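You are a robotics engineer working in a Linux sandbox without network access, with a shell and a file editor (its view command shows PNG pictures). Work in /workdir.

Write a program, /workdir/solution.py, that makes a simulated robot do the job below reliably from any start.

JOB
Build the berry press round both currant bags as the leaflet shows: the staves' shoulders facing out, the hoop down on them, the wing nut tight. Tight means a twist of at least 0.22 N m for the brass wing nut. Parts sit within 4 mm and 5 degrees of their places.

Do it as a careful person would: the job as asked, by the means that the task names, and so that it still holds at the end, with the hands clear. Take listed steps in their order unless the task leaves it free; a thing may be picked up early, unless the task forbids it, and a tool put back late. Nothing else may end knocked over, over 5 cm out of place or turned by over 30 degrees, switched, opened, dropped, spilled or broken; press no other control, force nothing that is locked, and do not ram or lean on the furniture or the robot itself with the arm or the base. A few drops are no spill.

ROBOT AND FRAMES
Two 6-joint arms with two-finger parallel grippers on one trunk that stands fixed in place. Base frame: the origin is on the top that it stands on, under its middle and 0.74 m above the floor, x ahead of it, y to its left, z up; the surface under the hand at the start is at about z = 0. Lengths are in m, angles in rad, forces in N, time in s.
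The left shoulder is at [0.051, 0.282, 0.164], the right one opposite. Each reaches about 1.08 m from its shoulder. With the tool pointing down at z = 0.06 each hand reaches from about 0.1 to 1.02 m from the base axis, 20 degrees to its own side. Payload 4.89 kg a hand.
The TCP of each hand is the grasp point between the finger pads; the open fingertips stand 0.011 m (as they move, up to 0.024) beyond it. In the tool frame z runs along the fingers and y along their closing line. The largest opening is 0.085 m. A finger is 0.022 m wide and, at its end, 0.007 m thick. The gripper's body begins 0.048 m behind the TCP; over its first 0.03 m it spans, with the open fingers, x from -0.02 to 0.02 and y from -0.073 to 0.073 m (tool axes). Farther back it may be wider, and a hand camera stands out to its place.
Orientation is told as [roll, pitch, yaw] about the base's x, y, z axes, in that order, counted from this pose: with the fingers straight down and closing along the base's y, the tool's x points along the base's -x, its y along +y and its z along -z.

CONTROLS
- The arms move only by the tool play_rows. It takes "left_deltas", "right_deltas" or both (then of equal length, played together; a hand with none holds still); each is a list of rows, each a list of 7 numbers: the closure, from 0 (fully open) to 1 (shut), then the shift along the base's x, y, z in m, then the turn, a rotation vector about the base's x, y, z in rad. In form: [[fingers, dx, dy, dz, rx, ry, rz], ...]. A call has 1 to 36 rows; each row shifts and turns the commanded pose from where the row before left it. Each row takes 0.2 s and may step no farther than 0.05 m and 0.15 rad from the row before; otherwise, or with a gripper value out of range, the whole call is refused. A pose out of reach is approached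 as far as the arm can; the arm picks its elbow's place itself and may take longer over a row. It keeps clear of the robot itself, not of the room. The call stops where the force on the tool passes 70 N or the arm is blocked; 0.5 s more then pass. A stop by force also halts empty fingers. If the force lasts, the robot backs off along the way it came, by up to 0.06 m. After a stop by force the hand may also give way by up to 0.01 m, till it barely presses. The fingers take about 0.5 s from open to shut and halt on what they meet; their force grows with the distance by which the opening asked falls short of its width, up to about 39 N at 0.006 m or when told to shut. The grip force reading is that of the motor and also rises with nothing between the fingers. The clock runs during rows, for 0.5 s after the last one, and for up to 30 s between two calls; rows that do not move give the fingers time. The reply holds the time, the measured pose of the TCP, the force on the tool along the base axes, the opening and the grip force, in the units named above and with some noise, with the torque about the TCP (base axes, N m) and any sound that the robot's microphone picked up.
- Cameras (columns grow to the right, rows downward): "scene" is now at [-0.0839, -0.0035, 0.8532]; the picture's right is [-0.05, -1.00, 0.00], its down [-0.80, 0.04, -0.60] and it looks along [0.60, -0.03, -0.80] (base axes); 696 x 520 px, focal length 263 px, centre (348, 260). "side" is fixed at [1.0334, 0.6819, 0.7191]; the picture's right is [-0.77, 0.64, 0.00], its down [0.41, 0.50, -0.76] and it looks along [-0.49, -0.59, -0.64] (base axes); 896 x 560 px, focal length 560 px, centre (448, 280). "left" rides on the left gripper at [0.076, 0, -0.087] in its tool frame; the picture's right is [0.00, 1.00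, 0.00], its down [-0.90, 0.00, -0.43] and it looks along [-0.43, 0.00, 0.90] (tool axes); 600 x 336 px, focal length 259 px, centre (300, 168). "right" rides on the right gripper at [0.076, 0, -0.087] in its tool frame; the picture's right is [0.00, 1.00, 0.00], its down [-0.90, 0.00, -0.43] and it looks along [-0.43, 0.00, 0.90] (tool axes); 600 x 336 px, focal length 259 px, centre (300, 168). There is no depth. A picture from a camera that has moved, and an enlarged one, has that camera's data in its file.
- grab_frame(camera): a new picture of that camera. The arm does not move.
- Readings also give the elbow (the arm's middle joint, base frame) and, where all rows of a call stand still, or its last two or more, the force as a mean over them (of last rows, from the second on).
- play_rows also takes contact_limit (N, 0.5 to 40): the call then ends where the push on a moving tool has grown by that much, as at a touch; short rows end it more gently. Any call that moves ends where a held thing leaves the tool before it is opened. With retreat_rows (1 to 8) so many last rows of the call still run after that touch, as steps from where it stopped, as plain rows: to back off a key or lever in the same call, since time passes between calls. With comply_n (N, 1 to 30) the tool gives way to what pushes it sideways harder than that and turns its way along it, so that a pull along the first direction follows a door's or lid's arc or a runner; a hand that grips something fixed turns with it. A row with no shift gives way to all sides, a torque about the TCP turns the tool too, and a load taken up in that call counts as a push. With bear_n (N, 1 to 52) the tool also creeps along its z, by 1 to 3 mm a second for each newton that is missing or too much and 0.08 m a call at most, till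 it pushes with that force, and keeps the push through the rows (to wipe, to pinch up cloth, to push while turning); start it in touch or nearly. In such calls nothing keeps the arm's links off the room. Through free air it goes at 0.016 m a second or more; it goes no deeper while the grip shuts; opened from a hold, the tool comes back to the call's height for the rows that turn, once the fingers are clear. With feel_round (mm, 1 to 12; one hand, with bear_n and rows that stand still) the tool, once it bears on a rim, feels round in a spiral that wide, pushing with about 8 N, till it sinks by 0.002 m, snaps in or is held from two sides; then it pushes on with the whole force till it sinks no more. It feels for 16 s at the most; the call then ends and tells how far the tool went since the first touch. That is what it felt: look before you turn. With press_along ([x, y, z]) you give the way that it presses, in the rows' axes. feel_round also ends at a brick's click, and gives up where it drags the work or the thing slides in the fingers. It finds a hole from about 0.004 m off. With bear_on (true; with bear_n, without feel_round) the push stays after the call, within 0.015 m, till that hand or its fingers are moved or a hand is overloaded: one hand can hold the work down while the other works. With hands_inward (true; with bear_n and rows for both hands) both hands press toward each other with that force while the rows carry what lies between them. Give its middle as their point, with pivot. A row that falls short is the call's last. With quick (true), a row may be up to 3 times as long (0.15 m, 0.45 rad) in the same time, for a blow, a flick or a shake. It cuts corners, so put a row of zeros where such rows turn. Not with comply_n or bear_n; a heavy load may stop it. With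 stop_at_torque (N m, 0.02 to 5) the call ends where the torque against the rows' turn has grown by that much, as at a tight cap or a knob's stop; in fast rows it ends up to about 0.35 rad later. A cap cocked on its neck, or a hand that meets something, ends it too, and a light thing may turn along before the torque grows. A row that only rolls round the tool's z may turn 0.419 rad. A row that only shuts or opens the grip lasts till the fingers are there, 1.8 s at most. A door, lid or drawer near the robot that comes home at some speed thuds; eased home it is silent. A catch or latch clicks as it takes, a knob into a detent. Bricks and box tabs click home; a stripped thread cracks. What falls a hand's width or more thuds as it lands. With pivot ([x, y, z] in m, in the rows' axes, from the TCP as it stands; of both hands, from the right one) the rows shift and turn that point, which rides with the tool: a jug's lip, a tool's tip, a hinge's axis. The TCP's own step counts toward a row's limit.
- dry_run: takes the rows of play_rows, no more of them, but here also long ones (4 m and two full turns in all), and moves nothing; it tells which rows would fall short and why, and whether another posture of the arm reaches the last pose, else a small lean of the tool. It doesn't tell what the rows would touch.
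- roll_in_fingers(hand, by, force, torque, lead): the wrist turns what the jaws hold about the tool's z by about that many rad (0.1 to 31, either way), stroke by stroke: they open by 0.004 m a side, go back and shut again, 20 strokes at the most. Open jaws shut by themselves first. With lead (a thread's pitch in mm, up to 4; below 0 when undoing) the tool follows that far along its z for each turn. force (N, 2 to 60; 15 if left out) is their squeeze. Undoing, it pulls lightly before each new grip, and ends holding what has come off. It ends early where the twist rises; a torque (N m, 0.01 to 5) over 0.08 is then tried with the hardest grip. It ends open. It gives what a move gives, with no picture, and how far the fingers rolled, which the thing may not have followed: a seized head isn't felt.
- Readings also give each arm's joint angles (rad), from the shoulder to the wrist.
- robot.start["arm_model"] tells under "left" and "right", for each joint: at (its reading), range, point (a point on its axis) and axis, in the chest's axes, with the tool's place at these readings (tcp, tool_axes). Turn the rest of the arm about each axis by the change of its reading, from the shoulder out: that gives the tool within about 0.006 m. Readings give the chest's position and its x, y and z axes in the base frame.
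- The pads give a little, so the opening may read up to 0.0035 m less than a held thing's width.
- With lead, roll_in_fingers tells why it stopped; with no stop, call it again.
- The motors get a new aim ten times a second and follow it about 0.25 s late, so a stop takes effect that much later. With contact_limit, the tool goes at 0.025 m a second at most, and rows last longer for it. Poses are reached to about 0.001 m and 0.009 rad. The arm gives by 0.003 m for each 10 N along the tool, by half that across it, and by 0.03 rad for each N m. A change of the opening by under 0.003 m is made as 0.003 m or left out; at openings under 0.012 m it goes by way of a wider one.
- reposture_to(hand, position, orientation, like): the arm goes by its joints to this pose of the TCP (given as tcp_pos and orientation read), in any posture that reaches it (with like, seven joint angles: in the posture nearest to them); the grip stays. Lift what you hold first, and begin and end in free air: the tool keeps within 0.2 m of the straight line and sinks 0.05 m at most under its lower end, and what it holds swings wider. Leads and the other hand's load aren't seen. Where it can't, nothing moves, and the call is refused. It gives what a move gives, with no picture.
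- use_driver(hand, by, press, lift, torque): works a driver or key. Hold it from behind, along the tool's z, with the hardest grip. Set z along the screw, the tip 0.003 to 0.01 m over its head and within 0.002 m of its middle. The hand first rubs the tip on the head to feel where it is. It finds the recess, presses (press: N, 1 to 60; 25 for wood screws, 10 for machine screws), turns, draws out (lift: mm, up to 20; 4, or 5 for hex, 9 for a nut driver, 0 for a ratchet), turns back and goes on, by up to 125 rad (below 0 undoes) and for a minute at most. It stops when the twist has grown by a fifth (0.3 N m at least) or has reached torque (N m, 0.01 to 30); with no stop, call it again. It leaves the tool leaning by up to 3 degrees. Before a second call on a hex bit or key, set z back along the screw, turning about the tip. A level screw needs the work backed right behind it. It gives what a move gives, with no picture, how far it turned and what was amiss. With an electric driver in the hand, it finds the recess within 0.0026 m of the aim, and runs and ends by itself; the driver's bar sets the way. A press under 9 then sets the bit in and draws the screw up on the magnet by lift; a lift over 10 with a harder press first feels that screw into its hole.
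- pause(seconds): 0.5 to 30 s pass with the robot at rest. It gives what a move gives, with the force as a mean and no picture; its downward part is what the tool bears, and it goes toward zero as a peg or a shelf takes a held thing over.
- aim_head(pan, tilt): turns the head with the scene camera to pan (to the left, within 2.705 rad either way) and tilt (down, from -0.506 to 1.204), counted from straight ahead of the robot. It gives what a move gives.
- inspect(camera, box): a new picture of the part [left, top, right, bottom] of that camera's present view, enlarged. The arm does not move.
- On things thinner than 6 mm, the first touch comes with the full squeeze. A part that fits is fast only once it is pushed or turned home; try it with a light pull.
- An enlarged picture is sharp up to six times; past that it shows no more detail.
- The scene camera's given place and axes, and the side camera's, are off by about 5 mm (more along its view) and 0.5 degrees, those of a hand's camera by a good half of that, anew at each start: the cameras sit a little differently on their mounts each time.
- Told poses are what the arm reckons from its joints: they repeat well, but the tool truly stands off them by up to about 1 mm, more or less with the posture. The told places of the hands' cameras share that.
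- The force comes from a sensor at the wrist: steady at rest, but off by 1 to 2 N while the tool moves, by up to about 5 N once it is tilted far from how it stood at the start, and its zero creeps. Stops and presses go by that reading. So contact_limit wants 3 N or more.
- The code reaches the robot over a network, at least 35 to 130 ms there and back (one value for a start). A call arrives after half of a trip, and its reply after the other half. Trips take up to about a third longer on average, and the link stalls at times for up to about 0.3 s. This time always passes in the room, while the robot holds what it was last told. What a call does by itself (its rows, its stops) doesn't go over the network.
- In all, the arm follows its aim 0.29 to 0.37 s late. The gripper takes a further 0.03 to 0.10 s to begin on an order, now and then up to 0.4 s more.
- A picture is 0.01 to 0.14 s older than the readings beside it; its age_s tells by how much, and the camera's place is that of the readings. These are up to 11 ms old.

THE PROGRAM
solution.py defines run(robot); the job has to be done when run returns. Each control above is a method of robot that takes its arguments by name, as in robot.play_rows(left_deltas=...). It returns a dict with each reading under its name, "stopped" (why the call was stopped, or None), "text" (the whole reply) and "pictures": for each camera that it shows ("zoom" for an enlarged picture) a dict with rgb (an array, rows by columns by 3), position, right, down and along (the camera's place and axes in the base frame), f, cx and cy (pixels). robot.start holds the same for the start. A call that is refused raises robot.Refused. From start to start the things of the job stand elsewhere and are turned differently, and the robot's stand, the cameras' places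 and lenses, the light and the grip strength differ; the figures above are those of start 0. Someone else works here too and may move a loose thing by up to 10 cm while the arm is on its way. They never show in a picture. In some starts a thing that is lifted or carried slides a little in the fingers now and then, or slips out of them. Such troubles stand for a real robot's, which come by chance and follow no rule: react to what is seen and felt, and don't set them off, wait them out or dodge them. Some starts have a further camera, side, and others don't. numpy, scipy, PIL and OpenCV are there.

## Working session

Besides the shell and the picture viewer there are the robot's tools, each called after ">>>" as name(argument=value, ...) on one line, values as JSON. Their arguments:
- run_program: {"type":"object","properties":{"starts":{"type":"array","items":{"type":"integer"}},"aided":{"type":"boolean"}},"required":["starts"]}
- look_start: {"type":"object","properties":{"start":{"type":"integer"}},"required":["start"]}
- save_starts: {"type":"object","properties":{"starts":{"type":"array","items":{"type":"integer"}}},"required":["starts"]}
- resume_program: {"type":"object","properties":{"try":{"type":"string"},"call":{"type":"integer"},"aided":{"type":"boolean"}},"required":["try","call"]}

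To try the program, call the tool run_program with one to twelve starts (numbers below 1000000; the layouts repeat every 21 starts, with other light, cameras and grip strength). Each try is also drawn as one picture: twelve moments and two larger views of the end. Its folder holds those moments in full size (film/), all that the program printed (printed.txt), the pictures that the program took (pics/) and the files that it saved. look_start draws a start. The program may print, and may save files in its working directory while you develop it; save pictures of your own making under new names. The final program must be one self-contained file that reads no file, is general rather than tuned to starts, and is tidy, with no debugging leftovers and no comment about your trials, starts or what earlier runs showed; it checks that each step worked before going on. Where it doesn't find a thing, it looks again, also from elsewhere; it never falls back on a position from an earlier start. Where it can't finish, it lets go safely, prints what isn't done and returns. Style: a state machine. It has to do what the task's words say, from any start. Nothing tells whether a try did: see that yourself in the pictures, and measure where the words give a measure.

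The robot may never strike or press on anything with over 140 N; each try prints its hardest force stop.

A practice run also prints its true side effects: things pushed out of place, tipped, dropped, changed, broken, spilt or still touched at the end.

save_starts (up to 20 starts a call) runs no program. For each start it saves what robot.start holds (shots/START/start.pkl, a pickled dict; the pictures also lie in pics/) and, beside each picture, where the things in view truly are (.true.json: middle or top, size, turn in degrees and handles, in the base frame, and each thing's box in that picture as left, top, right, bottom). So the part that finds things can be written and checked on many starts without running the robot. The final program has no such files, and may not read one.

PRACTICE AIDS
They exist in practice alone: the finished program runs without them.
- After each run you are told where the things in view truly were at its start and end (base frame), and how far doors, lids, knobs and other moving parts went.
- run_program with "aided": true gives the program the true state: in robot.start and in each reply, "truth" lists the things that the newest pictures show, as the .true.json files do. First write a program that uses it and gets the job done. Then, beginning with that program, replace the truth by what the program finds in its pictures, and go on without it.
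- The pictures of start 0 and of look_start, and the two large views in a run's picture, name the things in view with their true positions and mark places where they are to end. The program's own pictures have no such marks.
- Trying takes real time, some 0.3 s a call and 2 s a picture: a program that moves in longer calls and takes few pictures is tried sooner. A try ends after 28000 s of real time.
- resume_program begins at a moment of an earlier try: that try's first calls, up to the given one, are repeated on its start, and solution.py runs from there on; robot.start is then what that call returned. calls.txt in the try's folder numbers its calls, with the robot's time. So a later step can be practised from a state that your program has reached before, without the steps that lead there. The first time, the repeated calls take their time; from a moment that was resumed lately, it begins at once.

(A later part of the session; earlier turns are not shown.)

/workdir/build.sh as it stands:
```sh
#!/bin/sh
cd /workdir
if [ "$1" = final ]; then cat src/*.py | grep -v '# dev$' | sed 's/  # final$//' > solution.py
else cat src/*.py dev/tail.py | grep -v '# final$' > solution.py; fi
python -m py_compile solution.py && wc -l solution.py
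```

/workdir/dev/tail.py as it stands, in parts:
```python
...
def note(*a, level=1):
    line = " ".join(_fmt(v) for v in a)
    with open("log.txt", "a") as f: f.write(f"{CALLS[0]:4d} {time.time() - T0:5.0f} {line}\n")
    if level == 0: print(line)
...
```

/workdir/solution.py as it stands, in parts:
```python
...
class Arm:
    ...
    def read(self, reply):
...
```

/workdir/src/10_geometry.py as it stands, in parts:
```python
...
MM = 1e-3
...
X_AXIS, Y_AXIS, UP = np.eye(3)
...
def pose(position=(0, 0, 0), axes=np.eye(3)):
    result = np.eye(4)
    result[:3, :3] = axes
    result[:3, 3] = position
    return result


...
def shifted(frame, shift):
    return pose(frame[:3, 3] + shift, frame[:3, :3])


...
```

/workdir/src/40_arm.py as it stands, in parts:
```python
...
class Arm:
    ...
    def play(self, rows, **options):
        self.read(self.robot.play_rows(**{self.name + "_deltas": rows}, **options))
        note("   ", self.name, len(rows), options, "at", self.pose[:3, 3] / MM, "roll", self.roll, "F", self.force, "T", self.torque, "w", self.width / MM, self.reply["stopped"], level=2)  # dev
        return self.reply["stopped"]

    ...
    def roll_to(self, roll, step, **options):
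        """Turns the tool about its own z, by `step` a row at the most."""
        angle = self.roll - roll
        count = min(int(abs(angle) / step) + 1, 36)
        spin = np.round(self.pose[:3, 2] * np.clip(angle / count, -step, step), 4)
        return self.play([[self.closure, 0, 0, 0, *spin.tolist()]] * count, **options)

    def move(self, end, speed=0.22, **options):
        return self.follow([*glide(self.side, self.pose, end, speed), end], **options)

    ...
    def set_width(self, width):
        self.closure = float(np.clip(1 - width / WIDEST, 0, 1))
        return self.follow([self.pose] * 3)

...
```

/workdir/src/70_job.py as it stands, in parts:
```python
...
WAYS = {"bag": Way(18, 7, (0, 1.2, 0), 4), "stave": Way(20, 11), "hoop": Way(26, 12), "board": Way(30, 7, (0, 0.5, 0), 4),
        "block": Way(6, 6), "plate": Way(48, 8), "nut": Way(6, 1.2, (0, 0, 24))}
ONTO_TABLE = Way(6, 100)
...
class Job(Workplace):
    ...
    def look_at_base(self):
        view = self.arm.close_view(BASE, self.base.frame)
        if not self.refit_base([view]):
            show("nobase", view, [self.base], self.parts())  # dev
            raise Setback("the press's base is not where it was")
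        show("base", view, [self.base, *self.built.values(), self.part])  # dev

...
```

```bash
cd /workdir; sed -i 's/"nut": Way(6, 1.2, (0, 0, 24))/"nut": Way(6, 3, (0, 0, 24))/' src/70_job.py; ./build.sh; python -m pyflakes solution.py 2>&1 | head; python -c "import pylint" 2>&1
cat > dev/names.py <<'E'
import ast, builtins, sys, symtable
src=open('/workdir/solution.py').read(); top=symtable.symtable(src,'s','exec')
known={s.get_name() for s in top.get_symbols() if s.is_assigned() or s.is_imported() or s.is_namespace()}|set(dir(builtins))
used=set()
def walk(t):
    for s in t.get_symbols():
        if s.is_referenced() and (s.is_global() or t is top):
            used.add(s.get_name())
            if s.get_name() not in known: print('undefined',s.get_name(),'in',t.get_name())
        if t.get_type()=='function' and s.is_local() and not s.is_referenced() and not s.is_free() and s.get_name() not in('_','self') and not any(s.get_name() in [x.get_name() for x in c.get_symbols() if x.is_free()] for c in t.get_children()): print('unused local',s.get_name(),'in',t.get_name())
    for c in t.get_children(): walk(c)
walk(top)
print('unused globals',sorted(known-used-set(dir(builtins))))
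tree=ast.parse(src)
attrs={n.attr for n in ast.walk(tree) if isinstance(n,ast.Attribute) and isinstance(n.ctx,ast.Load)}
stored={n.attr for n in ast.walk(tree) if isinstance(n,ast.Attribute) and isinstance(n.ctx,ast.Store)}
meths={f.name for c in ast.walk(tree) if isinstance(c,ast.ClassDef) for f in c.body if isinstance(f,ast.FunctionDef)}
print('unused attrs',sorted((stored|meths)-attrs-{'__init__'}))
selfs={n.attr for n in ast.walk(tree) if isinstance(n,ast.Attribute) and isinstance(n.value,ast.Name) and n.value.id in('self','arm','part','transfer','job')}
print('unknown attrs',sorted(selfs-stored-meths))
E
python dev/names.py
```

```text
1996 solution.py
python3.13: No module named pyflakes
Traceback (most recent call last):
  File "<string>", line 1, in <module>
    import pylint
ModuleNotFoundError: No module named 'pylint'
unused local first in __init__
unused local points in distance
unused local inner in ring
unused local outer in ring
unused local z0 in ring
unused local z1 in ring
unused local .0 in genexpr
unused local .0 in genexpr
unused local .0 in genexpr
unused local .0 in genexpr
unused local step in responses
unused local xx in responses
unused local xy in responses
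unused local yy in responses
unused local along in responses
unused local disc in responses
unused local .0 in genexpr
unused local .0 in genexpr
unused local .0 in genexpr
unused local shape in visible_edges
unused local frame in visible_edges
unused local others in visible_edges
unused local .0 in genexpr
unused local .0 in genexpr
unused local .0 in genexpr
unused local v in wide_view
unused local .0 in genexpr
unused local .0 in genexpr
unused local .0 in genexpr
unused local .0 in genexpr
unused local leans in attitudes
unused local point in nearby
unused local reach in nearby
unused local middle in polish
unused local .0 in genexpr
unused local .0 in genexpr
unused local alike in evidence
unused local .0 in genexpr
unused local .0 in genexpr
unused local .0 in genexpr
unused local .0 in genexpr
unused local worth in pinches
unused local tcp in pinches
unused local width in all_round
unused local start in all_round
unused local .0 in genexpr
unused local lift in rated
unused local tool in slides_off
unused local pick_slack in best_transfer
unused local slot in best_transfer
unused local radius in free_spots
unused local .0 in genexpr
unused local .0 in genexpr
unused local spot in set_down
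unused local give in follow_part
unused local .0 in genexpr
unused local .0 in genexpr
unused local .0 in genexpr
unused local but in things
unused local .0 in genexpr
unused local .0 in genexpr
unused local middle in calibrate_camera
unused local .0 in genexpr
unused local .0 in genexpr
unused local .0 in genexpr
unused local .0 in genexpr
unused local .0 in genexpr
unused local .0 in genexpr
unused local .0 in genexpr
unused local .0 in genexpr
unused local .0 in genexpr
unused local .0 in genexpr
unused local nut in turn_nut
unused local a in _dog
unused local .0 in genexpr
unused local .0 in genexpr
unused globals ['SHOWN', 'json', 'run']
unused attrs ['__getattr__', 'ends', 'persistent_id', 'persistent_load']
unknown attrs ['FULL', '__dict__']
```

```bash
cd /workdir; sed -i "/unused local/d" dev/names.py; python dev/names.py
```

```text
unused globals ['SHOWN', 'json', 'run']
unused attrs ['__getattr__', 'ends', 'persistent_id', 'persistent_load']
unknown attrs ['FULL', '__dict__']
```

>>> run_program(starts=[0,12])

```text
start 0: the program ran to its end; ended at 776 s after 416 calls; force stops 0; side effects: berry hoop is still touched; picture: runs/015_start0/film.png
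truly, at the start (base frame, m): red press base middle [0.479, -0.011, 0.099], turned 94.0 degrees; oak press stave middle [0.419, -0.435, 0.056], turned -178.0 degrees; oak press stave middle [0.362, -0.423, 0.048], turned 153.0 degrees; oak press stave middle [0.416, -0.323, 0.056], turned -178.0 degrees; oak press stave middle [0.343, -0.256, 0.048], turned -91.0 degrees; oak press stave middle [0.346, -0.326, 0.048], turned 76.0 degrees; oak press stave middle [0.544, -0.44, 0.056], turned 60.0 degrees; oak press stave middle [0.53, -0.375, 0.056], turned -77.0 degrees; oak press stave middle [0.48, -0.321, 0.056], turned 2.0 degrees; oak press stave middle [0.345, -0.206, 0.048], turned 128.0 degrees; oak press stave middle [0.477, -0.209, 0.056], turned 2.0 degrees; muslin currant bag middle [0.557, -0.249, 0.043], turned 92.0 degrees; half-round press board middle [0.654, 0.365, 0.021], turned 74.0 degrees; dark press block middle [0.658, 0.461, 0.012], turned 81.0 degrees; muslin currant bag middle [0.637, -0.433, 0.043], turned -100.0 degrees; half-round press board middle [0.609, 0.233, 0.022], turned -90.0 degrees
truly, at the end (base frame, m): red press base middle [0.479, -0.011, 0.099], turned 94.0 degrees; oak press stave middle [0.512, -0.063, 0.078], turned -50.0 degrees; oak press stave middle [0.434, -0.069, 0.078], turned -122.0 degrees; oak press stave middle [0.404, 0.004, 0.078], turned 166.0 degrees; oak press stave middle [0.531, 0.013, 0.078], turned 22.0 degrees; oak press stave middle [0.534, -0.028, 0.078], turned -14.0 degrees; oak press stave middle [0.474, -0.079, 0.078], turned -86.0 degrees; oak press stave middle [0.407, -0.038, 0.078], turned -158.0 degrees; oak press stave middle [0.426, 0.039, 0.078], turned 130.0 degrees; oak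 press stave middle [0.505, 0.045, 0.078], turned 58.0 degrees; oak press stave middle [0.465, 0.055, 0.078], turned 94.0 degrees; muslin currant bag middle [0.499, -0.011, 0.065], turned -89.0 degrees; half-round press board middle [0.654, 0.365, 0.021], turned 74.0 degrees; dark press block middle [0.658, 0.461, 0.012], turned 81.0 degrees; muslin currant bag middle [0.439, -0.014, 0.065], turned 95.0 degrees; half-round press board middle [0.609, 0.233, 0.022], turned -90.0 degrees
!! Setback the hoop has slid in the fingers
!! Setback there is no room to put the hoop down
!! Setback there is no room to put the hoop down
!! Setback there is no room to put the hoop down
!! Setback there is no room to put the hoop down
!! Setback there is no room to put the hoop down
!! Setback there is no room to put the hoop down
!! Setback there is no room to put the hoop down
!! Setback there is no room to put the hoop down
!! Setback there is no room to put the hoop down
!! Setback there is no room to put the hoop down
!! Setback there is no room to put the hoop down
!! Setback there is no room to put the hoop down
!! Setback there is no room to put the hoop down
!! Setback there is no room to put the hoop down
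!! Setback there is no room to put the hoop down
!! Setback there is no room to put the hoop down
!! Setback there is no room to put the hoop down
!! Setback there is no room to put the hoop down
!! Setback there is no room to put the hoop down
!! Setback there is no room to put the hoop down
!! Setback there is no room to put the hoop down
!! Setback there is no room to put the hoop down
!! Setback there is no room to put the hoop down
!! Setback there is no room to put the hoop down
!! Setback there is no room to put the hoop down
!! Setback there is no room to put the hoop down
!! Setback there is no room to put the hoop down
!! Setback there is no room to put the hoop down
!! Setback there is no room to put the hoop down
Not done: hoop, board, block, plate, nut (there is no room to put the hoop down).

start 12: the program ran to its end; ended at 1420 s after 763 calls; force stops 0; side effects: none; picture: runs/015_start12/film.png
truly, at the start (base frame, m): red press base middle [0.472, 0.0, 0.099], turned 90.0 degrees; oak press stave middle [0.444, -0.126, 0.042], turned -6.0 degrees; oak press stave middle [0.606, -0.432, 0.056], turned -123.0 degrees; oak press stave middle [0.314, -0.268, 0.009], turned -67.0 degrees; oak press stave middle [0.402, -0.249, 0.056], turned 180.0 degrees; oak press stave middle [0.402, -0.193, 0.056], turned 180.0 degrees; oak press stave middle [0.494, -0.444, 0.056], turned -177.0 degrees; oak press stave middle [0.658, -0.104, 0.009], turned -151.0 degrees; oak press stave middle [0.467, -0.305, 0.056], turned 0.0 degrees; oak press stave middle [0.352, -0.175, 0.048], turned -58.0 degrees; oak press stave middle [0.355, -0.223, 0.048], turned 66.0 degrees; muslin currant bag middle [0.546, -0.235, 0.043], turned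 90.0 degrees; half-round press board middle [0.593, 0.461, 0.021], turned -80.0 degrees; dark press block middle [0.367, 0.438, 0.019], turned -91.0 degrees; muslin currant bag middle [0.55, -0.375, 0.043], turned -90.0 degrees; half-round press board middle [0.648, 0.225, 0.022], turned 119.0 degrees
truly, at the end (base frame, m): red press base middle [0.472, 0.0, 0.099], turned 90.0 degrees; oak press stave middle [0.502, -0.054, 0.078], turned -54.0 degrees; oak press stave middle [0.399, -0.02, 0.078], turned -162.0 degrees; oak press stave middle [0.462, -0.067, 0.078], turned -90.0 degrees; oak press stave middle [0.423, 0.054, 0.078], turned 127.0 degrees; oak press stave middle [0.462, 0.067, 0.078], turned 90.0 degrees; oak press stave middle [0.526, -0.021, 0.078], turned -18.0 degrees; oak press stave middle [0.423, -0.054, 0.078], turned -126.0 degrees; oak press stave middle [0.399, 0.021, 0.078], turned 162.0 degrees; oak press stave middle [0.501, 0.054, 0.078], turned 54.0 degrees; oak press stave middle [0.526, 0.02, 0.078], turned 18.0 degrees; muslin currant bag middle [0.493, 0.0, 0.065], turned -89.0 degrees; half-round press board middle [0.431, 0.0, 0.114], turned 89.0 degrees; dark press block middle [0.463, 0.025, 0.14], turned 90.0 degrees; muslin currant bag middle [0.432, 0.0, 0.065], turned 88.0 degrees; half-round press board middle [0.495, 0.001, 0.114], turned -89.0 degrees
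!! Setback there is no way up
The press is built and its nut is tight.
```

```bash
cd /workdir; cat > dev/lg.sh <<'E'
#!/bin/sh
# usage: lg.sh run from to [all]
f=$(ls -d /workdir/runs/$1*/log.txt | head -1)
if [ -n "$4" ]; then awk -v a=$2 -v b=$3 '$1>=a && $1<=b' $f | cut -c1-230; else grep -v "^ *[0-9]* *[0-9]*     " $f | grep -v checkpoint | awk -v a=$2 -v b=$3 '$1>=a && $1<=b' | cut -c1-190; fi
E
chmod +x dev/lg.sh; ls -la --time-style=full-iso runs/015_start0/log.txt runs/015_start12/log.txt runs/015_start*/ck00* | head; dev/lg.sh 015_start0 0 145; dev/lg.sh 015_start0 395 420 | head -20
```

```text
-rw-r--r-- 1 agent agent 400802 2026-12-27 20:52:50.395802394 +0000 runs/015_start0/ck0091.pkl
-rw-r--r-- 1 agent agent  44327 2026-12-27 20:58:08.891817620 +0000 runs/015_start0/log.txt
-rw-r--r-- 1 agent agent 384646 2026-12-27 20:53:00.703802887 +0000 runs/015_start12/ck0091.pkl
-rw-r--r-- 1 agent agent  83629 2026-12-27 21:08:05.475846141 +0000 runs/015_start12/log.txt
  14    16 leaflet 0.746 [0.272 -0.005] -2.65
  41    33 base 0.536 [0.465 -0.008] 22.2
  53    47 mount right 6 [1.4 2.8 3.1] [-0.051 -0.415 0.168] 0.944 [0.469 -0.012] 94
  53    62 stock right missing {'hoop': 1, 'board': 2, 'block': 2, 'nut': 1}
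  79    80   base 0.928 [1 2.4 -1.6] 0.0849
  91    93 mount left 6 [-0.7 0.8 -1.4] [0.176 -0.044 0.005] 0.949 [0.469 -0.011] 94.1
  91   102 stock left missing {}
  91   105 == bag 1 right [0.558 -0.248 0.044] merit 0.87 16 10 t 97.5
  95   113   seen 0.709 [-0.8 -0.9 -0.3] 0.722 tilt 0.526 z 8.53
  98   116   seen 0.801 [0.082 0.485 -0.517] 0.44 tilt 0.152 z 8.33
 101   118   gripped -4.4 39.2 [1.5 -0.6 2.1]
 105   127   in hand 0.602 0.517 [-0.1 0.6 -1.4] [-0.053 0.163 0.458] 38.4
 106   128   base 0.962 [0.1 -1 -0.3] -0.0912
 109   135   lowered [0.2 -0.1 1] [-1 0.3 -1.5] [0.07 -0.11 0.02] True
 115   140   base 0.929 [0.036 0.348 -0.333] -0.016
 116   140   seen 0.621 [0.3 0.3 -0.8] 3.04 tilt 0.34 z 29.9
 116   140   misfit 1.69 3.02
 116   142 == bag 0 right [0.637 -0.432 0.046] merit 0.53 16 3 t 199.9
 119   145   seen 0.63 [1.2 0.7 -0.3] 1.56 tilt 0.986 z 10.8
 122   148   seen 0.77 [-0.8 -0.1 -2.8] 0.473 tilt 0.55 z 8.13
 125   150   gripped -1.2 38.9 [-0.9 0.3 3.4]
 128   157   in hand 0.802 0.723 [0.024 0.498 0.373] [0.145 0.388 -0.406] 41.6
 129   157   base 0.937 [-0.627 -0.075 -0.043] -0.0162
 132   165   lowered [-0.081 -0.521 -0.548] [-0.8 0.8 -1.4] [-0.02 -0.09 0.01] True
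 138   169   base 0.932 [0.109 -0.178 -0.189] 0.0403
 139   169   seen 0.772 [-0.224 0.515 -0.134] 0.797 tilt 0.604 z 30.5
 139   169   misfit 1.56 0.772
 139   171 == stave 0 right [0.478 -0.209 0.057] merit 0.955 16 10 t 249.6
 142   174   seen 0.807 [-0.132 -0.041 -0.04] 0.333 tilt 0.228 z 8.67
 145   175   seen 0.865 [-0.06 -0.158 -0.35] 0.0629 tilt 0.213 z 8.33
 395   405 !! Setback there is no room to put the hoop down
 396   406 !! Setback there is no room to put the hoop down
 397   406 !! Setback there is no room to put the hoop down
 398   407 !! Setback there is no room to put the hoop down
 399   408 !! Setback there is no room to put the hoop down
 400   409 !! Setback there is no room to put the hoop down
 401   410 !! Setback there is no room to put the hoop down
 402   410 !! Setback there is no room to put the hoop down
 403   411 !! Setback there is no room to put the hoop down
 404   412 !! Setback there is no room to put the hoop down
 405   413 !! Setback there is no room to put the hoop down
 406   413 !! Setback there is no room to put the hoop down
 407   414 !! Setback there is no room to put the hoop down
 408   415 !! Setback there is no room to put the hoop down
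 409   415 !! Setback there is no room to put the hoop down
 410   416 !! Setback there is no room to put the hoop down
 411   417 !! Setback there is no room to put the hoop down
 412   418 !! Setback there is no room to put the hoop down
 413   418 !! Setback there is no room to put the hoop down
 414   419 !! Setback there is no room to put the hoop down
```

View /workdir/runs/015_start12/film.png

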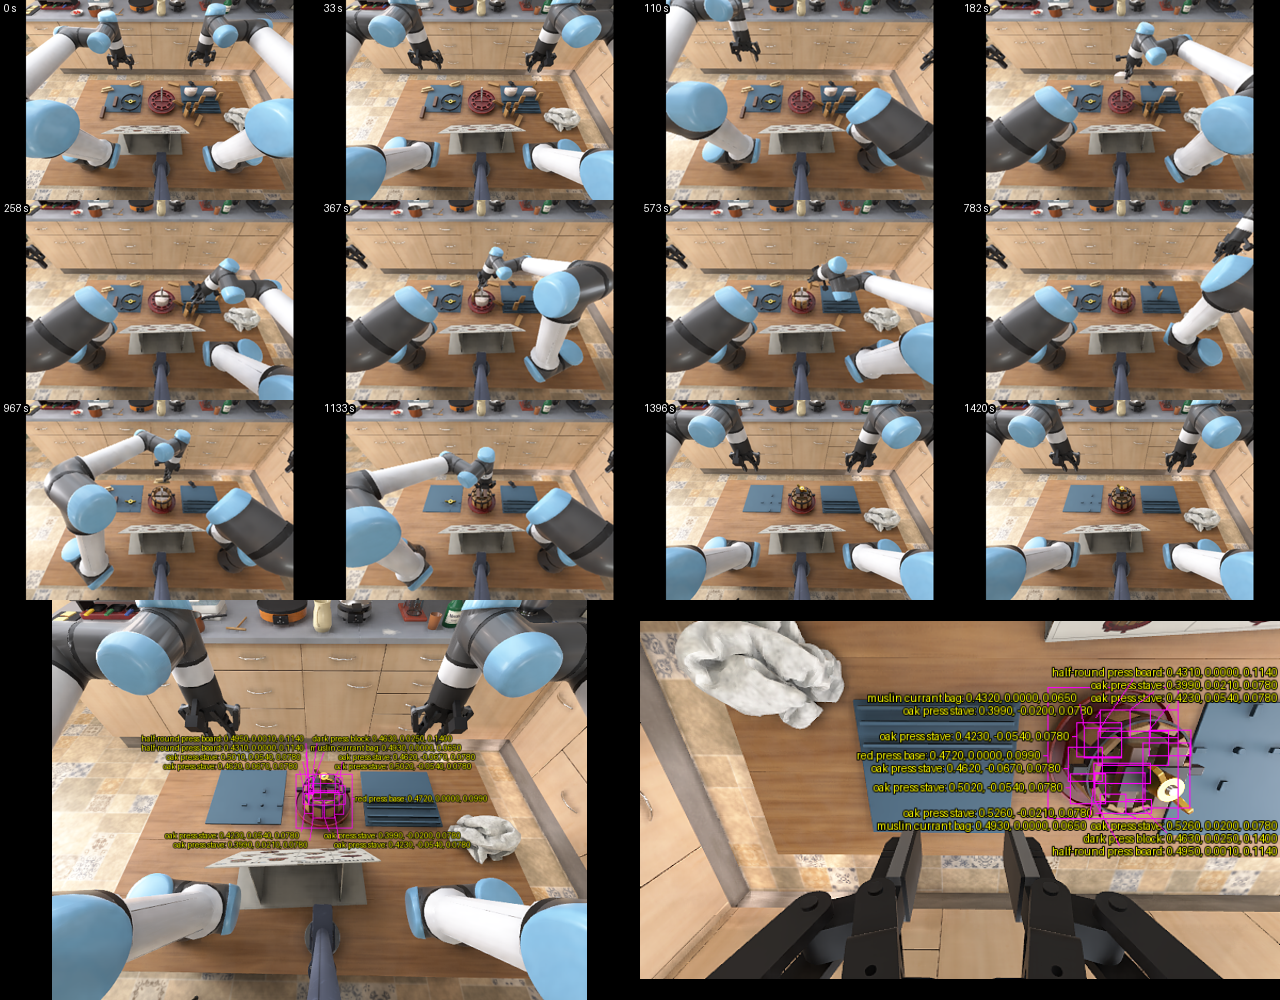

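```bash
cd /workdir; grep -n "checkpoint" runs/015_start12/log.txt | tail -5; dev/lg.sh 015_start12 600 700 all | cut -c1-200 | sed 's/stopped in row/STOP/' | head -90
```

```text
699: 631   706 checkpoint  17
729: 657   749 checkpoint  18
750: 674   773 checkpoint nut 18
823: 743   985 checkpoint tight 18
835: 750   997 checkpoint  19
 600   666     left 7 {'contact_limit': 8} at [495.3 -25 159.4] roll -2.61 F [1.2 -0.2 6.9] T [0.1 0.51 -0.03] w 24 None
 600   666   lowered [0.6 -0.3 -1.2] [1.2 -0.2 6.9] [0.1 0.51 -0.03] False
 601   668     left 3 {} at [495.3 -24.9 159.4] roll -2.61 F [0.2 -0.7 -0.4] T [0.11 0.03 -0.01] w 33.5 None
 602   669     left 7 {'contact_limit': 8} at [494.9 -25.1 186.3] roll -2.6 F [0.3 -0.6 -0.8] T [0.07 0.05 -0.01] w 33.5 None
 604   670     left 5 {} at [494.8 -24.9 235.9] roll -2.6 F [0.2 -0.5 -1.2] T [0.08 0.08 -0.04] w 33.5 None
 605   671     left 8 {} at [494.5 -65.2 215.8] roll -2.55 F [0.4 -0.8 0.2] T [0.12 0.04 0] w 33.5 None
 606   672   base 0.871 [-0.099 0.157 -0.138] 0.0251
 607   672   seen 0.851 [0.2 0.3 -0.9] 0.654 tilt 0.635 z 127.6
 607   672   misfit 0.977 0.661
 607   672 checkpoint  16
 607   673 == block 1 left [0.369 0.438 0.019] merit 0.907 16 10 t 1087.9
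 608   674     left 3 {} at [494.5 -65.2 215.8] roll -2.55 F [0.3 -0.7 0] T [0.1 0.04 0.01] w 39.6 None
 609   678     left 36 {} at [401.1 488.1 152.7] roll -0.61 F [0.1 -0.3 -0.3] T [0.05 0.01 0.02] w 39.6 None
 610   679     left 3 {} at [401.5 488.0 142.4] roll -0.609 F [0.2 -0.5 0] T [0.07 0.02 0.02] w 39.6 None
 611   679   seen 0.888 [0.195 0.218 -0.064] 0.122 tilt 8.55 z 0.257
 612   680     left 6 {} at [399.9 438.3 80.9] roll -0.479 F [0.2 -0.1 0.1] T [0.02 0.01 0.03] w 39.6 None
 613   681     left 4 {'contact_limit': 8} at [401.2 438.6 72.6] roll -0.478 F [0.1 -0.4 -0.1] T [0.08 0.02 -0.01] w 39.6 None
 614   682   seen 0.873 [0.057 -0.212 -0.624] 0.158 tilt 8.47 z -0.293
 615   682     left 4 {} at [400.2 438.4 72.9] roll -0.478 F [0.2 -0.2 -0.1] T [0.03 0.03 -0.01] w 39.6 None
 616   683     left 8 {'contact_limit': 6} at [400.9 438.1 42.2] roll -0.48 F [0 -0.5 0] T [0.1 -0.01 0] w 39.6 None
 617   684     left 3 {} at [400.8 438.1 42.3] roll -0.479 F [0 -0.6 0.4] T [0.13 0 -0.01] w 24 None
 617   684   gripped 0 38.4 [0 -0.6 0.4]
 618   686     left 5 {'contact_limit': 20} at [400.7 438.2 61.7] roll -0.481 F [0.1 -0.5 -1.3] T [0.07 0.01 0] w 24 None
 619   691     left 33 {} at [429.1 24.8 248.3] roll -2.53 F [-0.2 -0.1 -0.7] T [0.06 -0.02 0.03] w 24 None
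 620   692   in hand 0.577 0.681 [3.2 -0.1 0.9] [-0.1 2.2 -0.3] 24
 621   693   base 0.823 [0.303 -0.349 -0.194] -0.233
 622   694     left 4 {} at [426.7 24.5 249.0] roll -2.54 F [0.1 -0.4 -0.7] T [0.1 0 0.02] w 24 None
 623   698     left 17 {'contact_limit': 8} at [426.0 25.4 166.8] roll -2.54 F [-0.1 -0.4 -0.4] T [0.09 -0.02 0.03] w 24 None
 624   700     left 9 {'contact_limit': 6} at [426.6 25.3 160.4] roll -2.54 F [-0.9 -0.6 1.1] T [0.08 -0.15 0.03] w 24 STOP 9 (left hand): the force on the tool changed by as much as was ask
 624   700   lowered [0.228 0.239 -0.263] [-0.9 -0.6 1.1] [0.08 -0.15 0.03] True
 625   701     left 3 {} at [425.8 25 160.3] roll -2.54 F [-0.1 -0.3 -0.2] T [0.08 -0.06 0.03] w 33.5 None
 626   703     left 7 {'contact_limit': 8} at [425.7 25.8 189.7] roll -2.54 F [-0.1 -0.2 -0.5] T [0.04 -0.03 0] w 33.5 None
 628   704     left 4 {} at [425.4 26 228.5] roll -2.54 F [-0.1 -0.6 -0.6] T [0.13 -0.02 0.02] w 33.5 None
 629   705     left 5 {} at [425.6 -14.6 228.0] roll -2.48 F [-0.1 -0.3 -0.8] T [0.06 -0.04 0.01] w 33.5 None
 630   705   base 0.839 [-0.459 0.251 -0.201] 0.165
 631   706   seen 0.785 [-0.116 -0.042 -0.754] 0.12 tilt 0.0827 z 128.2
 631   706   misfit 1.15 0.265
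 631   706 checkpoint  17
 631   707 == plate 0 right [0.66 -0.265 0.016] merit 1.01 16 10 t 897.9
 632   710     left 29 {} at [340.1 559.9 479.7] roll -0.909 F [0.2 -1.1 -0.5] T [0.17 -0.01 -0.01] w 33.5 None
 633   711     right 3 {} at [340.2 -559.9 480.4] roll 0.909 F [0.5 -0.6 -0.1] T [0.1 0.12 -0.03] w 47.6 None
 634   715     right 35 {} at [683.2 -312.4 136.0] roll -2.71 F [-0.2 -1.3 1.1] T [0.19 -0.01 -0.02] w 47.6 None
 635   715   seen 0.818 [0.285 -0.503 -0.131] 0.448 tilt 7.57 z 1.18
 636   716     right 6 {} at [663.8 -266.2 69.2] roll -2.78 F [-0.6 -1.2 0.9] T [0.17 -0.06 -0.03] w 47.6 None
 637   717     right 4 {'contact_limit': 8} at [663.9 -266.2 68.4] roll -2.77 F [-0.6 -0.9 0.3] T [0.14 -0.05 -0.03] w 47.6 None
 638   718   seen 0.849 [0.16 -0.076 0.137] 0.266 tilt 7.4 z 1.46
 639   718     right 4 {} at [664.7 -267.4 68.1] roll -2.77 F [-0.4 -0.7 0.3] T [0.11 -0.01 -0.02] w 47.6 None
 640   719     right 8 {'contact_limit': 6} at [663.2 -266.3 39.3] roll -2.77 F [0.1 -1.2 0.3] T [0.2 0.06 -0.01] w 47.6 None
 641   721     right 3 {} at [663.2 -266.3 39.5] roll -2.77 F [-0.2 -1.2 3.1] T [0.2 0.12 -0.02] w 30.4 None
 641   721   gripped -1.6 37.9 [-0.2 -1.2 3.1]
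 642   722     right 5 {'contact_limit': 20} at [663.0 -266.1 59.3] roll -2.77 F [-0.5 -1.4 -2.2] T [0.22 -0.03 -0.06] w 30.4 None
 643   729     right 36 {} at [489.5 -33.2 248.9] roll 0.514 F [0.5 -0.5 -1.2] T [0.08 0.12 -0.01] w 30.4 None
 644   731     right 10 {} at [463.9 1.5 249.1] roll 0.999 F [0.5 -1.5 -1.8] T [0.23 0.09 -0.02] w 30.4 None
 645   732   in hand 0.818 0.736 [-0.238 0.071 0.181] [-0.026 0.029 0.07] 30.4
 646   732   base 0.796 [-1.3 -0.7 0.1] -0.072
 647   733     right 4 {} at [461.9 0.2 249.1] roll 0.994 F [0.6 -0.5 -1.2] T [0.09 0.13 -0.01] w 30.4 None
 648   735     right 4 {'contact_limit': 8} at [461.9 0.1 233.6] roll 0.989 F [0.3 -0.9 -0.9] T [0.15 0.08 0] w 30.4 None
 649   741     right 36 {'contact_limit': 6} at [461.8 0 191.2] roll 0.988 F [0.1 -1.4 -1.1] T [0.21 0.04 0.01] w 30.4 None
 650   744     right 8 {'contact_limit': 6} at [461.6 0.1 185.6] roll 0.985 F [0.5 -1.8 -1.2] T [0.25 0.11 0] w 30.4 STOP 8 (right hand): the force on the tool changed by as much as was aske
 650   744   lowered [-0.446 -0.309 0.125] [0.5 -1.8 -1.2] [0.25 0.11 0] True
 651   745     right 3 {} at [461.6 0.1 185.6] roll 0.985 F [0 -1.7 0.5] T [0.25 0.03 0] w 42 None
 652   746     right 7 {'contact_limit': 8} at [461.5 0.2 215.2] roll 0.985 F [0.1 -1.6 0.9] T [0.24 0.06 -0.03] w 42 None
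 654   747     right 4 {} at [462.0 0.1 232.7] roll 0.985 F [0 -1.6 -0.1] T [0.23 0.04 -0.03] w 42 None
 655   748     right 8 {} at [421.4 0.9 245.1] roll 0.943 F [0.8 -0.1 -0.3] T [0.03 0.15 -0.02] w 42 None
 656   749   base 0.846 [0.154 -0.141 -0.096] 0.167
 657   749   seen 0.766 [0.483 0.268 -0.205] 0.383 tilt 0.189 z 152.7
 657   749   misfit 0.223 0.535
 657   749 checkpoint  18
 657   750 == nut 0 left [0.462 0.244 0.025] merit 0.774 16 10 t 1139.9
 658   751     right 18 {} at [340.0 -560.1 479.7] roll 0.912 F [0.4 -0.5 0.3] T [0.08 0.11 0] w 42 None
 659   752     left 3 {} at [340.2 559.8 479.6] roll -0.91 F [0.1 -1.4 -0.7] T [0.2 -0.02 -0.01] w 47.6 None
 660   755     left 27 {} at [411.3 243.6 136.2] roll 1.69 F [-0.2 -0.6 -0.1] T [0.11 -0.02 0.02] w 47.6 None
 661   755   seen 0.859 [-0.702 -0.16 0.099] 0.227 tilt 0.232 z 8.74
 662   756     left 6 {} at [462.2 244.5 73.2] roll 1.67 F [-0.4 -0.9 -0.5] T [0.14 -0.06 0] w 47.6 None
 663   757     left 4 {'contact_limit': 8} at [461.9 243.5 66.6] roll 1.67 F [-0.1 -0.7 0] T [0.1 -0.01 0.01] w 47.6 None
 664   757   seen 0.874 [0.135 0.08 -0.17] 0.358 tilt 0.29 z 8.55
 665   758     left 4 {} at [460.9 243.3 66.7] roll 1.68 F [0 -0.6 -0.5] T [0.11 0.02 -0.02] w 47.6 None
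 666   759     left 8 {'contact_limit': 6} at [462.0 243.7 37.1] roll 1.68 F [-0.1 -0.6 -0.1] T [0.09 -0.03 0.01] w 47.6 None
 667   761     left 3 {} at [461.8 243.7 37.1] roll 1.68 F [-1.2 -0.7 0.1] T [0.11 -0.01 0.01] w 30.4 None
 667   761   gripped -1.6 38.7 [-1.2 -0.7 0.1]
 668   762     left 5 {'contact_limit': 20} at [462.4 243.6 56.5] roll 1.68 F [-0.4 -0.7 -2.8] T [0.11 -0.06 0] w 30.4 None
 669   767     left 21 {} at [461.7 -0.3 245.9] roll 2.9 F [-0.1 -0.1 -2] T [0.04 -0.03 -0.02] w 30.4 None
 670   768   in hand 0.848 0.755 [1.2 -1.1 0] [-0.084 -0.027 -0.128] 30.4
 671   768   base 0.813 [1.5 1.3 -0.2] 0.0205
 672   769     left 4 {} at [461.6 0.8 245.3] roll 2.9 F [-0.1 -0.7 -2.3] T [0.12 -0.01 0.01] w 30.4 None
 673   771     left 4 {'contact_limit': 8} at [461.7 1.6 229.8] roll 2.89 F [0 -0.9 -2] T [0.17 -0.01 0.02] w 30.4 None
 674   773     left 9 {'contact_limit': 6} at [461.7 1.3 218.7] roll 2.89 F [0 -0.6 -2.1] T [0.06 0.01 0.01] w 30.4 None
 674   773   lowered [-0.2 0.2 -4.8] [0 -0.6 -2.1] [0.06 0.01 0.01] False
 674   773 checkpoint nut 18
 675   779     left 15 {'bear_n': 4} at [462.4 -0.1 209.4] roll -0.00683 F [0.9 -6.8 1.1] T [-0.31 0.07 0.06] w 30.4 None
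```

```bash
cd /workdir; dev/lg.sh 015_start0 372 390 all
```

```text
 372   380   base 0.853 [0.297 0.131 0.021] -0.0828
 373   381   seen 0.796 [1.7 -0 0.3] 0.407 tilt 0.176 z 31.2
 373   381   misfit 1.5 0.335
 373   381 checkpoint  12
 373   381 == hoop 0 left [0.46 0.245 0.025] merit 0.991 16 10 t 152.0
 374   384     right 30 {} at [340.4 -560.5 480.5] roll 0.907 F [0.1 0.4 0] T [-0.06 0.01 0] w 21.6 None
 375   384     left 3 {} at [340.3 559.9 479.7] roll -0.91 F [0.4 -1.1 -0.2] T [0.15 0.04 -0.01] w 30.4 None
 376   387     left 35 {} at [490.5 143.5 145.4] roll 2.72 F [0.2 0.6 1.1] T [-0.11 -0.02 -0.01] w 30.4 None
 377   387   seen 0.903 [0.36 -0.664 0.331] 0.293 tilt 0.218 z 16.9
 378   388     left 6 {} at [526.1 178.8 77.3] roll 2.66 F [0 -0.1 0.9] T [-0.01 -0.05 -0.02] w 30.4 None
 379   388     left 4 {'contact_limit': 8} at [526.0 178.6 75.5] roll 2.65 F [-0.1 0.1 1.2] T [-0.04 -0.08 -0.03] w 30.4 None
 380   389   seen 0.876 [0.096 -0.204 0.18] 0.0983 tilt 0.188 z 17.1
 381   389     left 4 {} at [525.8 177.6 75.5] roll 2.65 F [0.1 0.2 1.1] T [-0.05 -0.03 0] w 30.4 None
 382   390     left 8 {'contact_limit': 6} at [526.0 177.7 44.8] roll 2.65 F [0.8 0 1.4] T [-0.04 0.07 0.01] w 30.4 None
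 383   391     left 3 {} at [526.2 177.7 44.8] roll 2.65 F [0.8 0.5 1.3] T [-0.09 -0.1 -0.03] w 14.1 None
 383   391   gripped 0.1 39.3 [0.8 0.5 1.3]
 384   392     left 5 {'contact_limit': 20} at [526.0 177.7 65] roll 2.65 F [0.3 -0.1 -1.2] T [-0.11 -0.09 -0.03] w 14.1 None
 385   396     left 36 {} at [467.7 88.2 247.1] roll -0.883 F [0.2 -0.6 -2.2] T [0.19 0.07 -0.01] w 14.1 None
 386   397     left 9 {} at [463.2 81.1 174.6] roll -1.17 F [0.3 -1.5 -1.9] T [0.33 0.03 0] w 14.1 None
 387   398   in hand 0.462 0.488 [5.4 -0.3 -7.1] [0 2 -0.2] 14.1
 387   398 !! Setback the hoop has slid in the fingers
 388   399     left 3 {'contact_limit': 15} at [463.0 81.3 184.3] roll -1.17 F [0.2 -0.7 -2.2] T [0.21 0.02 0] w 14.1 None
 388   399 !! Setback there is no room to put the hoop down
 389   400     left 3 {'contact_limit': 15} at [463.7 81.1 194.9] roll -1.17 F [-0.2 -0.9 -2.4] T [0.25 -0.04 0.01] w 14.1 None
 389   400 !! Setback there is no room to put the hoop down
 390   401     left 3 {'contact_limit': 15} at [463.4 81.4 204.9] roll -1.17 F [-0.3 -0.8 -2.6] T [0.21 -0.04 0] w 14.1 None
 390   401 !! Setback there is no room to put the hoop down
```

```bash
cd /workdir; dev/lg.sh 015_start12 675 763 all | sed 's/stopped in row/STOP/; s/{.bear_n.: 3, .stop_at_torque.: 0.33}/BT/' | cut -c1-250 | grep -v "left [0-9]* {} at" ; python - <<'E'
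import cv2, numpy as np
d='/workdir/runs/015_start0'; e='/workdir/runs/015_start12'
import glob
n=sorted(glob.glob(e+'/o*_nut.jpg'))
ims=[cv2.imread(f) for f in (d+'/o0387_held.jpg', d+'/o0105_held.jpg', e+'/o0620_held.jpg', e+'/o0670_held.jpg', n[0], n[-1])]
cv2.imwrite('/tmp/m.png',np.vstack([np.hstack(ims[k:k+2]) for k in (0,2,4)]))
E
```

```text
 675   779     left 15 {'bear_n': 4} at [462.4 -0.1 209.4] roll -0.00683 F [0.9 -6.8 1.1] T [-0.31 0.07 0.06] w 30.4 None
 676   786     left 15 {'bear_n': 4} at [461.2 0.6 208.5] roll -2.9 F [-2.9 -4.6 2.2] T [0.15 0 0.03] w 30.4 None
 677   790     left 11 {'contact_limit': 7} at [461.2 0.5 208.5] roll -2.9 F [0.5 -1.6 -3.2] T [0.09 -0.01 0] w 30.4 STOP 11 (left hand): the force on the tool changed by as much as was asked; the commanded pose now lies
 681   794   seen 0.847 [0.433 -0.61 0.038] 0.502 tilt 0.699 z 179.8
 684   796     left 9 {'contact_limit': 8} at [463.4 0 207.7] roll 2.89 F [0.1 -0.7 -0.1] T [0.11 -0.02 0.01] w 46 None
 686   806     left 20 BT at [462.0 0.3 206.5] roll -2.9 F [-3.4 -0.1 2.8] T [0.14 0.02 0.05] w 30.4 None
 686   806   stroke 1 [462.1 1.1 178.2] -2.9 [-3.4 -0.1 2.8] [0.14 0.02 0.05] None
 690   811   seen 0.576 [2.1 -0.5 0.1] 0.792 tilt 0.735 z 178.1
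 693   814     left 9 {'contact_limit': 8} at [464.6 1 206.0] roll 1.26 F [-0.2 -0.8 -0.2] T [0.12 -0.03 0.01] w 46 None
 695   822     left 14 BT at [460.3 0.8 204.7] roll -2.9 F [-14.6 -1.7 4.1] T [0.35 0.24 0.03] w 31.6 None
 695   822   stroke 2 [460.5 1.6 176.7] -2.9 [-14.6 -1.7 4.1] [0.35 0.24 0.03] None
 699   827   seen 0.553 [2.4 -0.5 0] 1.5 tilt 1.16 z 176.4
 702   829     left 9 {'contact_limit': 8} at [462.3 1 204.1] roll 2.9 F [-0.2 -0.4 -0.2] T [0.08 -0.02 0] w 46 None
 704   840     left 20 BT at [461.6 0.3 203.0] roll -2.9 F [-3.5 -3.1 1.8] T [0.14 -0.02 0.06] w 30.4 None
 704   840   stroke 3 [462.5 1.5 175.0] -2.9 [-3.5 -3.1 1.8] [0.14 -0.02 0.06] None
 708   845   seen 0.565 [0.664 -0.379 0.062] 0.314 tilt 1.19 z 174.7
 711   848     left 9 {'contact_limit': 8} at [462.8 0.8 202.8] roll 2.9 F [0.2 -0.6 -0.3] T [0.09 0.03 -0.01] w 46 None
 713   864     left 36 BT at [462.8 -0 202.2] roll 0.0259 F [-4.1 -3.3 4] T [0.15 0 0.04] w 30.4 None
 713   864   stroke 4 [462.3 -1.6 173.9] 0.0259 [-4.1 -3.3 4] [0.15 0 0.04] None
 714   883     left 36 BT at [461.8 0.3 201.4] roll -2.85 F [-6.4 -3.6 2.1] T [0.41 0.23 0.07] w 30.4 None
 714   883   stroke 4 [461.2 1.9 173.1] -2.85 [-6.4 -3.6 2.1] [0.41 0.23 0.07] None
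 718   888   seen 0.547 [2.4 -0.8 0.1] 0.75 tilt 1.82 z 172.8
 721   890     left 9 {'contact_limit': 8} at [464.5 0.2 201.6] roll 1.22 F [-0.1 -0.5 -0.1] T [0.07 -0.01 -0.01] w 46 None
 723   910     left 36 BT at [461.2 -1.5 201.0] roll -1.66 F [-10.2 -5.2 3.9] T [-0.14 -0.07 0.04] w 32 None
 723   910   stroke 5 [460.7 -1.2 172.3] -1.66 [-10.2 -5.2 3.9] [-0.14 -0.07 0.04] None
 724   918     left 16 BT at [460.8 0.8 200.6] roll -2.9 F [-12.5 -0.3 2.2] T [0.4 0.17 0.04] w 32 None
 724   918   stroke 5 [460.4 1.3 171.9] -2.9 [-12.5 -0.3 2.2] [0.4 0.17 0.04] None
 728   923   seen 0.576 [2.7 -0.8 0.1] 0.361 tilt 1 z 171.7
 731   925     left 9 {'contact_limit': 8} at [463.4 1 200.3] roll 2.9 F [0.1 -0.9 -0.1] T [0.13 -0.02 0.03] w 46.4 None
 733   944     left 36 BT at [462.1 0.3 199.8] roll 0.026 F [-3.4 -1.4 2.5] T [0.18 -0.1 -0.04] w 31.6 None
 733   944   stroke 6 [461.3 -0.6 171.0] 0.026 [-3.4 -1.4 2.5] [0.18 -0.1 -0.04] None
 734   962     left 36 BT at [462.4 0.2 198.8] roll -2.85 F [-3.1 -4.9 1.8] T [0.31 -0.14 0.02] w 31.6 None
 734   962   stroke 6 [462.6 1.1 170.0] -2.85 [-3.1 -4.9 1.8] [0.31 -0.14 0.02] None
 738   967   seen 0.561 [0.432 -0.475 0.163] 0.364 tilt 0.956 z 169.9
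 741   969     left 8 {'contact_limit': 8} at [463.2 0.8 198.5] roll 2.9 F [0 -0.6 -0.1] T [0.07 -0.03 0] w 46 None
 743   985     left 36 BT at [462.1 0.2 198.0] roll 0.772 F [0.8 -2.2 -0.4] T [0.07 -0.1 -0.17] w 30.4 STOP 28 (left hand): the torque grew by the amount asked; the commanded pose is no
 743   985   stroke 7 [462.2 -1 169.5] 0.772 [0.8 -2.2 -0.4] [0.07 -0.1 -0.17] STOP 28 (left hand): the torque grew by the amount asked; the commanded pose is now the measured one
 743   985 checkpoint tight 18
 744   987   torque 0.769 [-0.9 0.2 1.6] [0.18 0.17 0.21]
 745   989   torque 0.766 [0.4 -1.4 -0.3] [-0.2 -0.14 0.1]
 746   992   torque 0.755 [-0.3 -0.1 -0.2] [-0.5 -0.1 0.22]
 747   995   torque 0.745 [-0.2 -0.3 1.2] [0.36 0.16 0.38]
 750   997   base 0.863 [0.582 -0.332 -0.177] -0.125
 750   997 checkpoint  19
 752  1000     right 12 {} at [399.9 -259.5 419.8] roll -0.0798 F [-0.6 -1.4 1.2] T [0.2 -0.04 -0.01] w 42 None
 753  1002 leaflet 0.824 [0.283 0.003] 3.05
 754  1004     right 20 {} at [121.5 -156.3 315.9] roll 0.433 F [0.7 -1.1 2.8] T [0.1 0.29 0.07] w 42 None
 755  1005     right 3 {} at [121.6 -156.3 315.9] roll 0.434 F [0.9 -1 2.7] T [0.09 0.31 0.06] w 50 None
 756  1006     right 7 {'contact_limit': 8} at [149.8 -153.5 262.6] roll 0.553 F [0.7 -1.8 2.2] T [0.19 0.25 0.13] w 50 None
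 757  1008     right 3 {} at [149.8 -153.5 262.6] roll 0.553 F [0.8 -0.9 2.7] T [0.06 0.1 0.21] w 3.2 None
 758  1011     right 11 {'contact_limit': 15} at [141.1 -78.7 262.7] roll 0.402 F [0.3 -2.8 2.3] T [0.01 0.02 -0.04] w 2.7 None
 759  1011     right 3 {} at [141.2 -78.8 262.7] roll 0.408 F [1.1 -1.6 2] T [0.15 0.28 0.09] w 40 None
 760  1012     right 6 {} at [112.8 -80.4 315.4] roll 0.312 F [0.6 -0.4 1.4] T [0.02 0.2 0.01] w 40 None
 761  1014     right 19 {} at [399.6 -260.0 420.2] roll -0.0731 F [-1.5 -0.8 0.2] T [0.12 -0.17 -0.03] w 40 None
 762  1016 leaflet 0.829 [0.281 0.077] 3.62
 763  1017 leaflet 0.829 [0.281 0.077] 3.63
```

View /tmp/m.png

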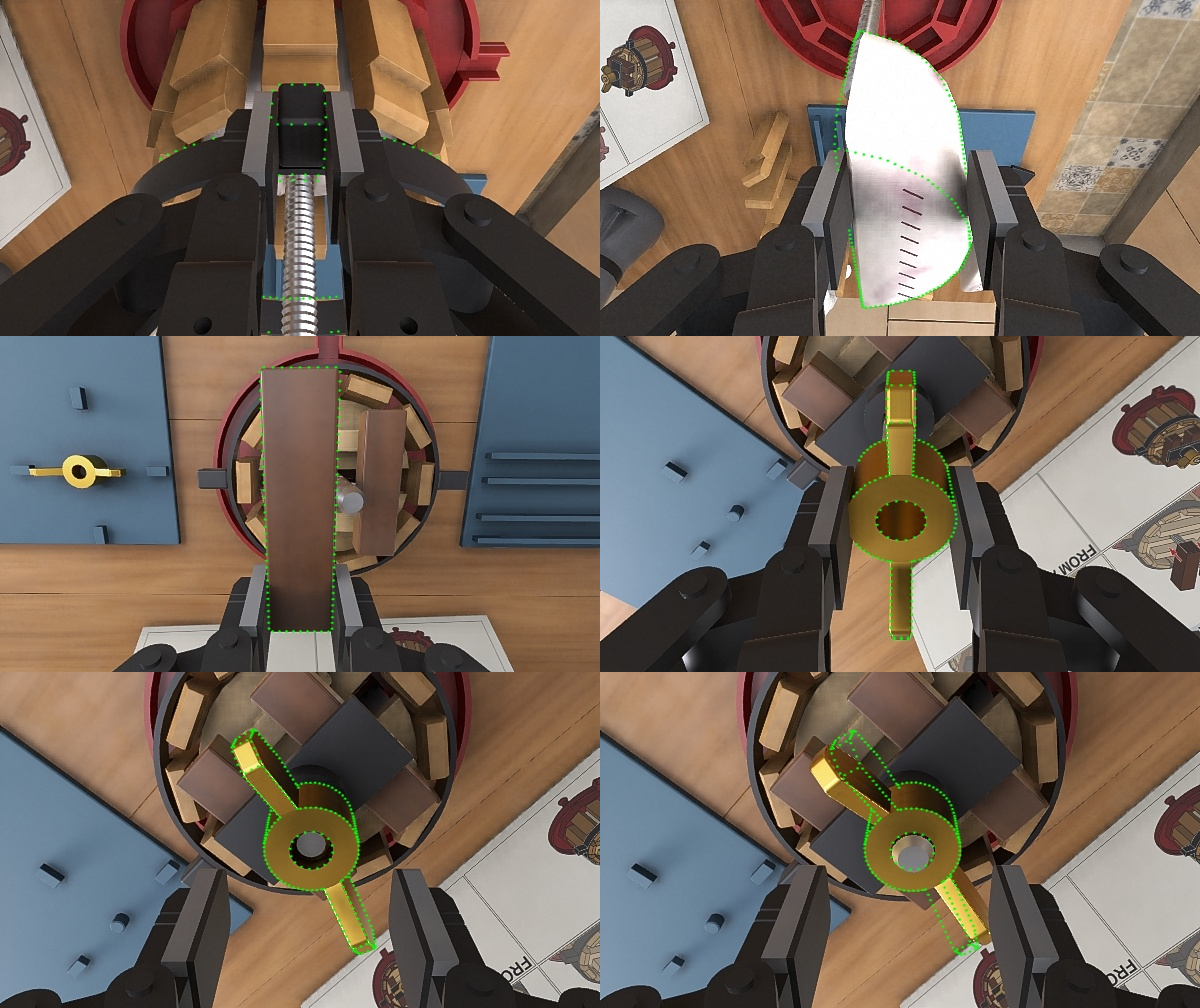

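```bash
cd /workdir; sed -n '1,3p;672,678p;740,748p' runs/015_start12/calls.txt | cut -c1-200
cat > dev/exp.py <<'E'
def probe(job):
    arm = job.arm; arm.read(job.robot.start)
    def rest(tag):
        arm.play([[arm.closure, 0, 0, 0, 0, 0, 0]] * 3)
        note(tag, f"roll {arm.roll:.3f} z {arm.pose[2,3]/MM:.1f} Tz {arm.torque[2]:.2f}", arm.force, arm.torque[:2], arm.width / MM, arm.reply["clock"], level=0)
    for k in range(3): rest("still")
    print(arm.reply["text"])
    arm.roll_to(1.3, 0.145); rest("fast")
    for k in range(40):
        arm.roll_to(arm.roll - 0.03, 0.031); rest("step")
        if arm.torque[2] > 0.75: break
    for k in range(2): rest("still")
    job.held = None
    arm.set_width(0.046); rest("open")
    tool = arm.pose
    arm.move(shifted(tool, 0.05 * UP)); job.look_at_base(); 
    arm.move(tool, 0.05); arm.set_width(0); rest("shut")
    for k in range(25):
        arm.roll_to(arm.roll + 0.02, 0.021); rest("back")
E
echo "/workdir/runs/015_start12/ck0743tight.pkl probe" > dev/resume.txt
```

```text
1 1.7 s play_rows
2 3.3 s play_rows
3 3.4 s grab_frame
672 1220.2 s play_rows
673 1221.7 s play_rows
674 1224.2 s play_rows
675 1227.8 s play_rows
676 1231.7 s play_rows
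677 1234.5 s play_rows
678 1235.9 s play_rows
740 1372.0 s play_rows
741 1374.2 s play_rows
742 1375.7 s play_rows
743 1382.1 s play_rows
744 1383.2 s play_rows
745 1384.2 s play_rows
746 1385.3 s play_rows
747 1386.3 s play_rows
748 1387.8 s play_rows
```

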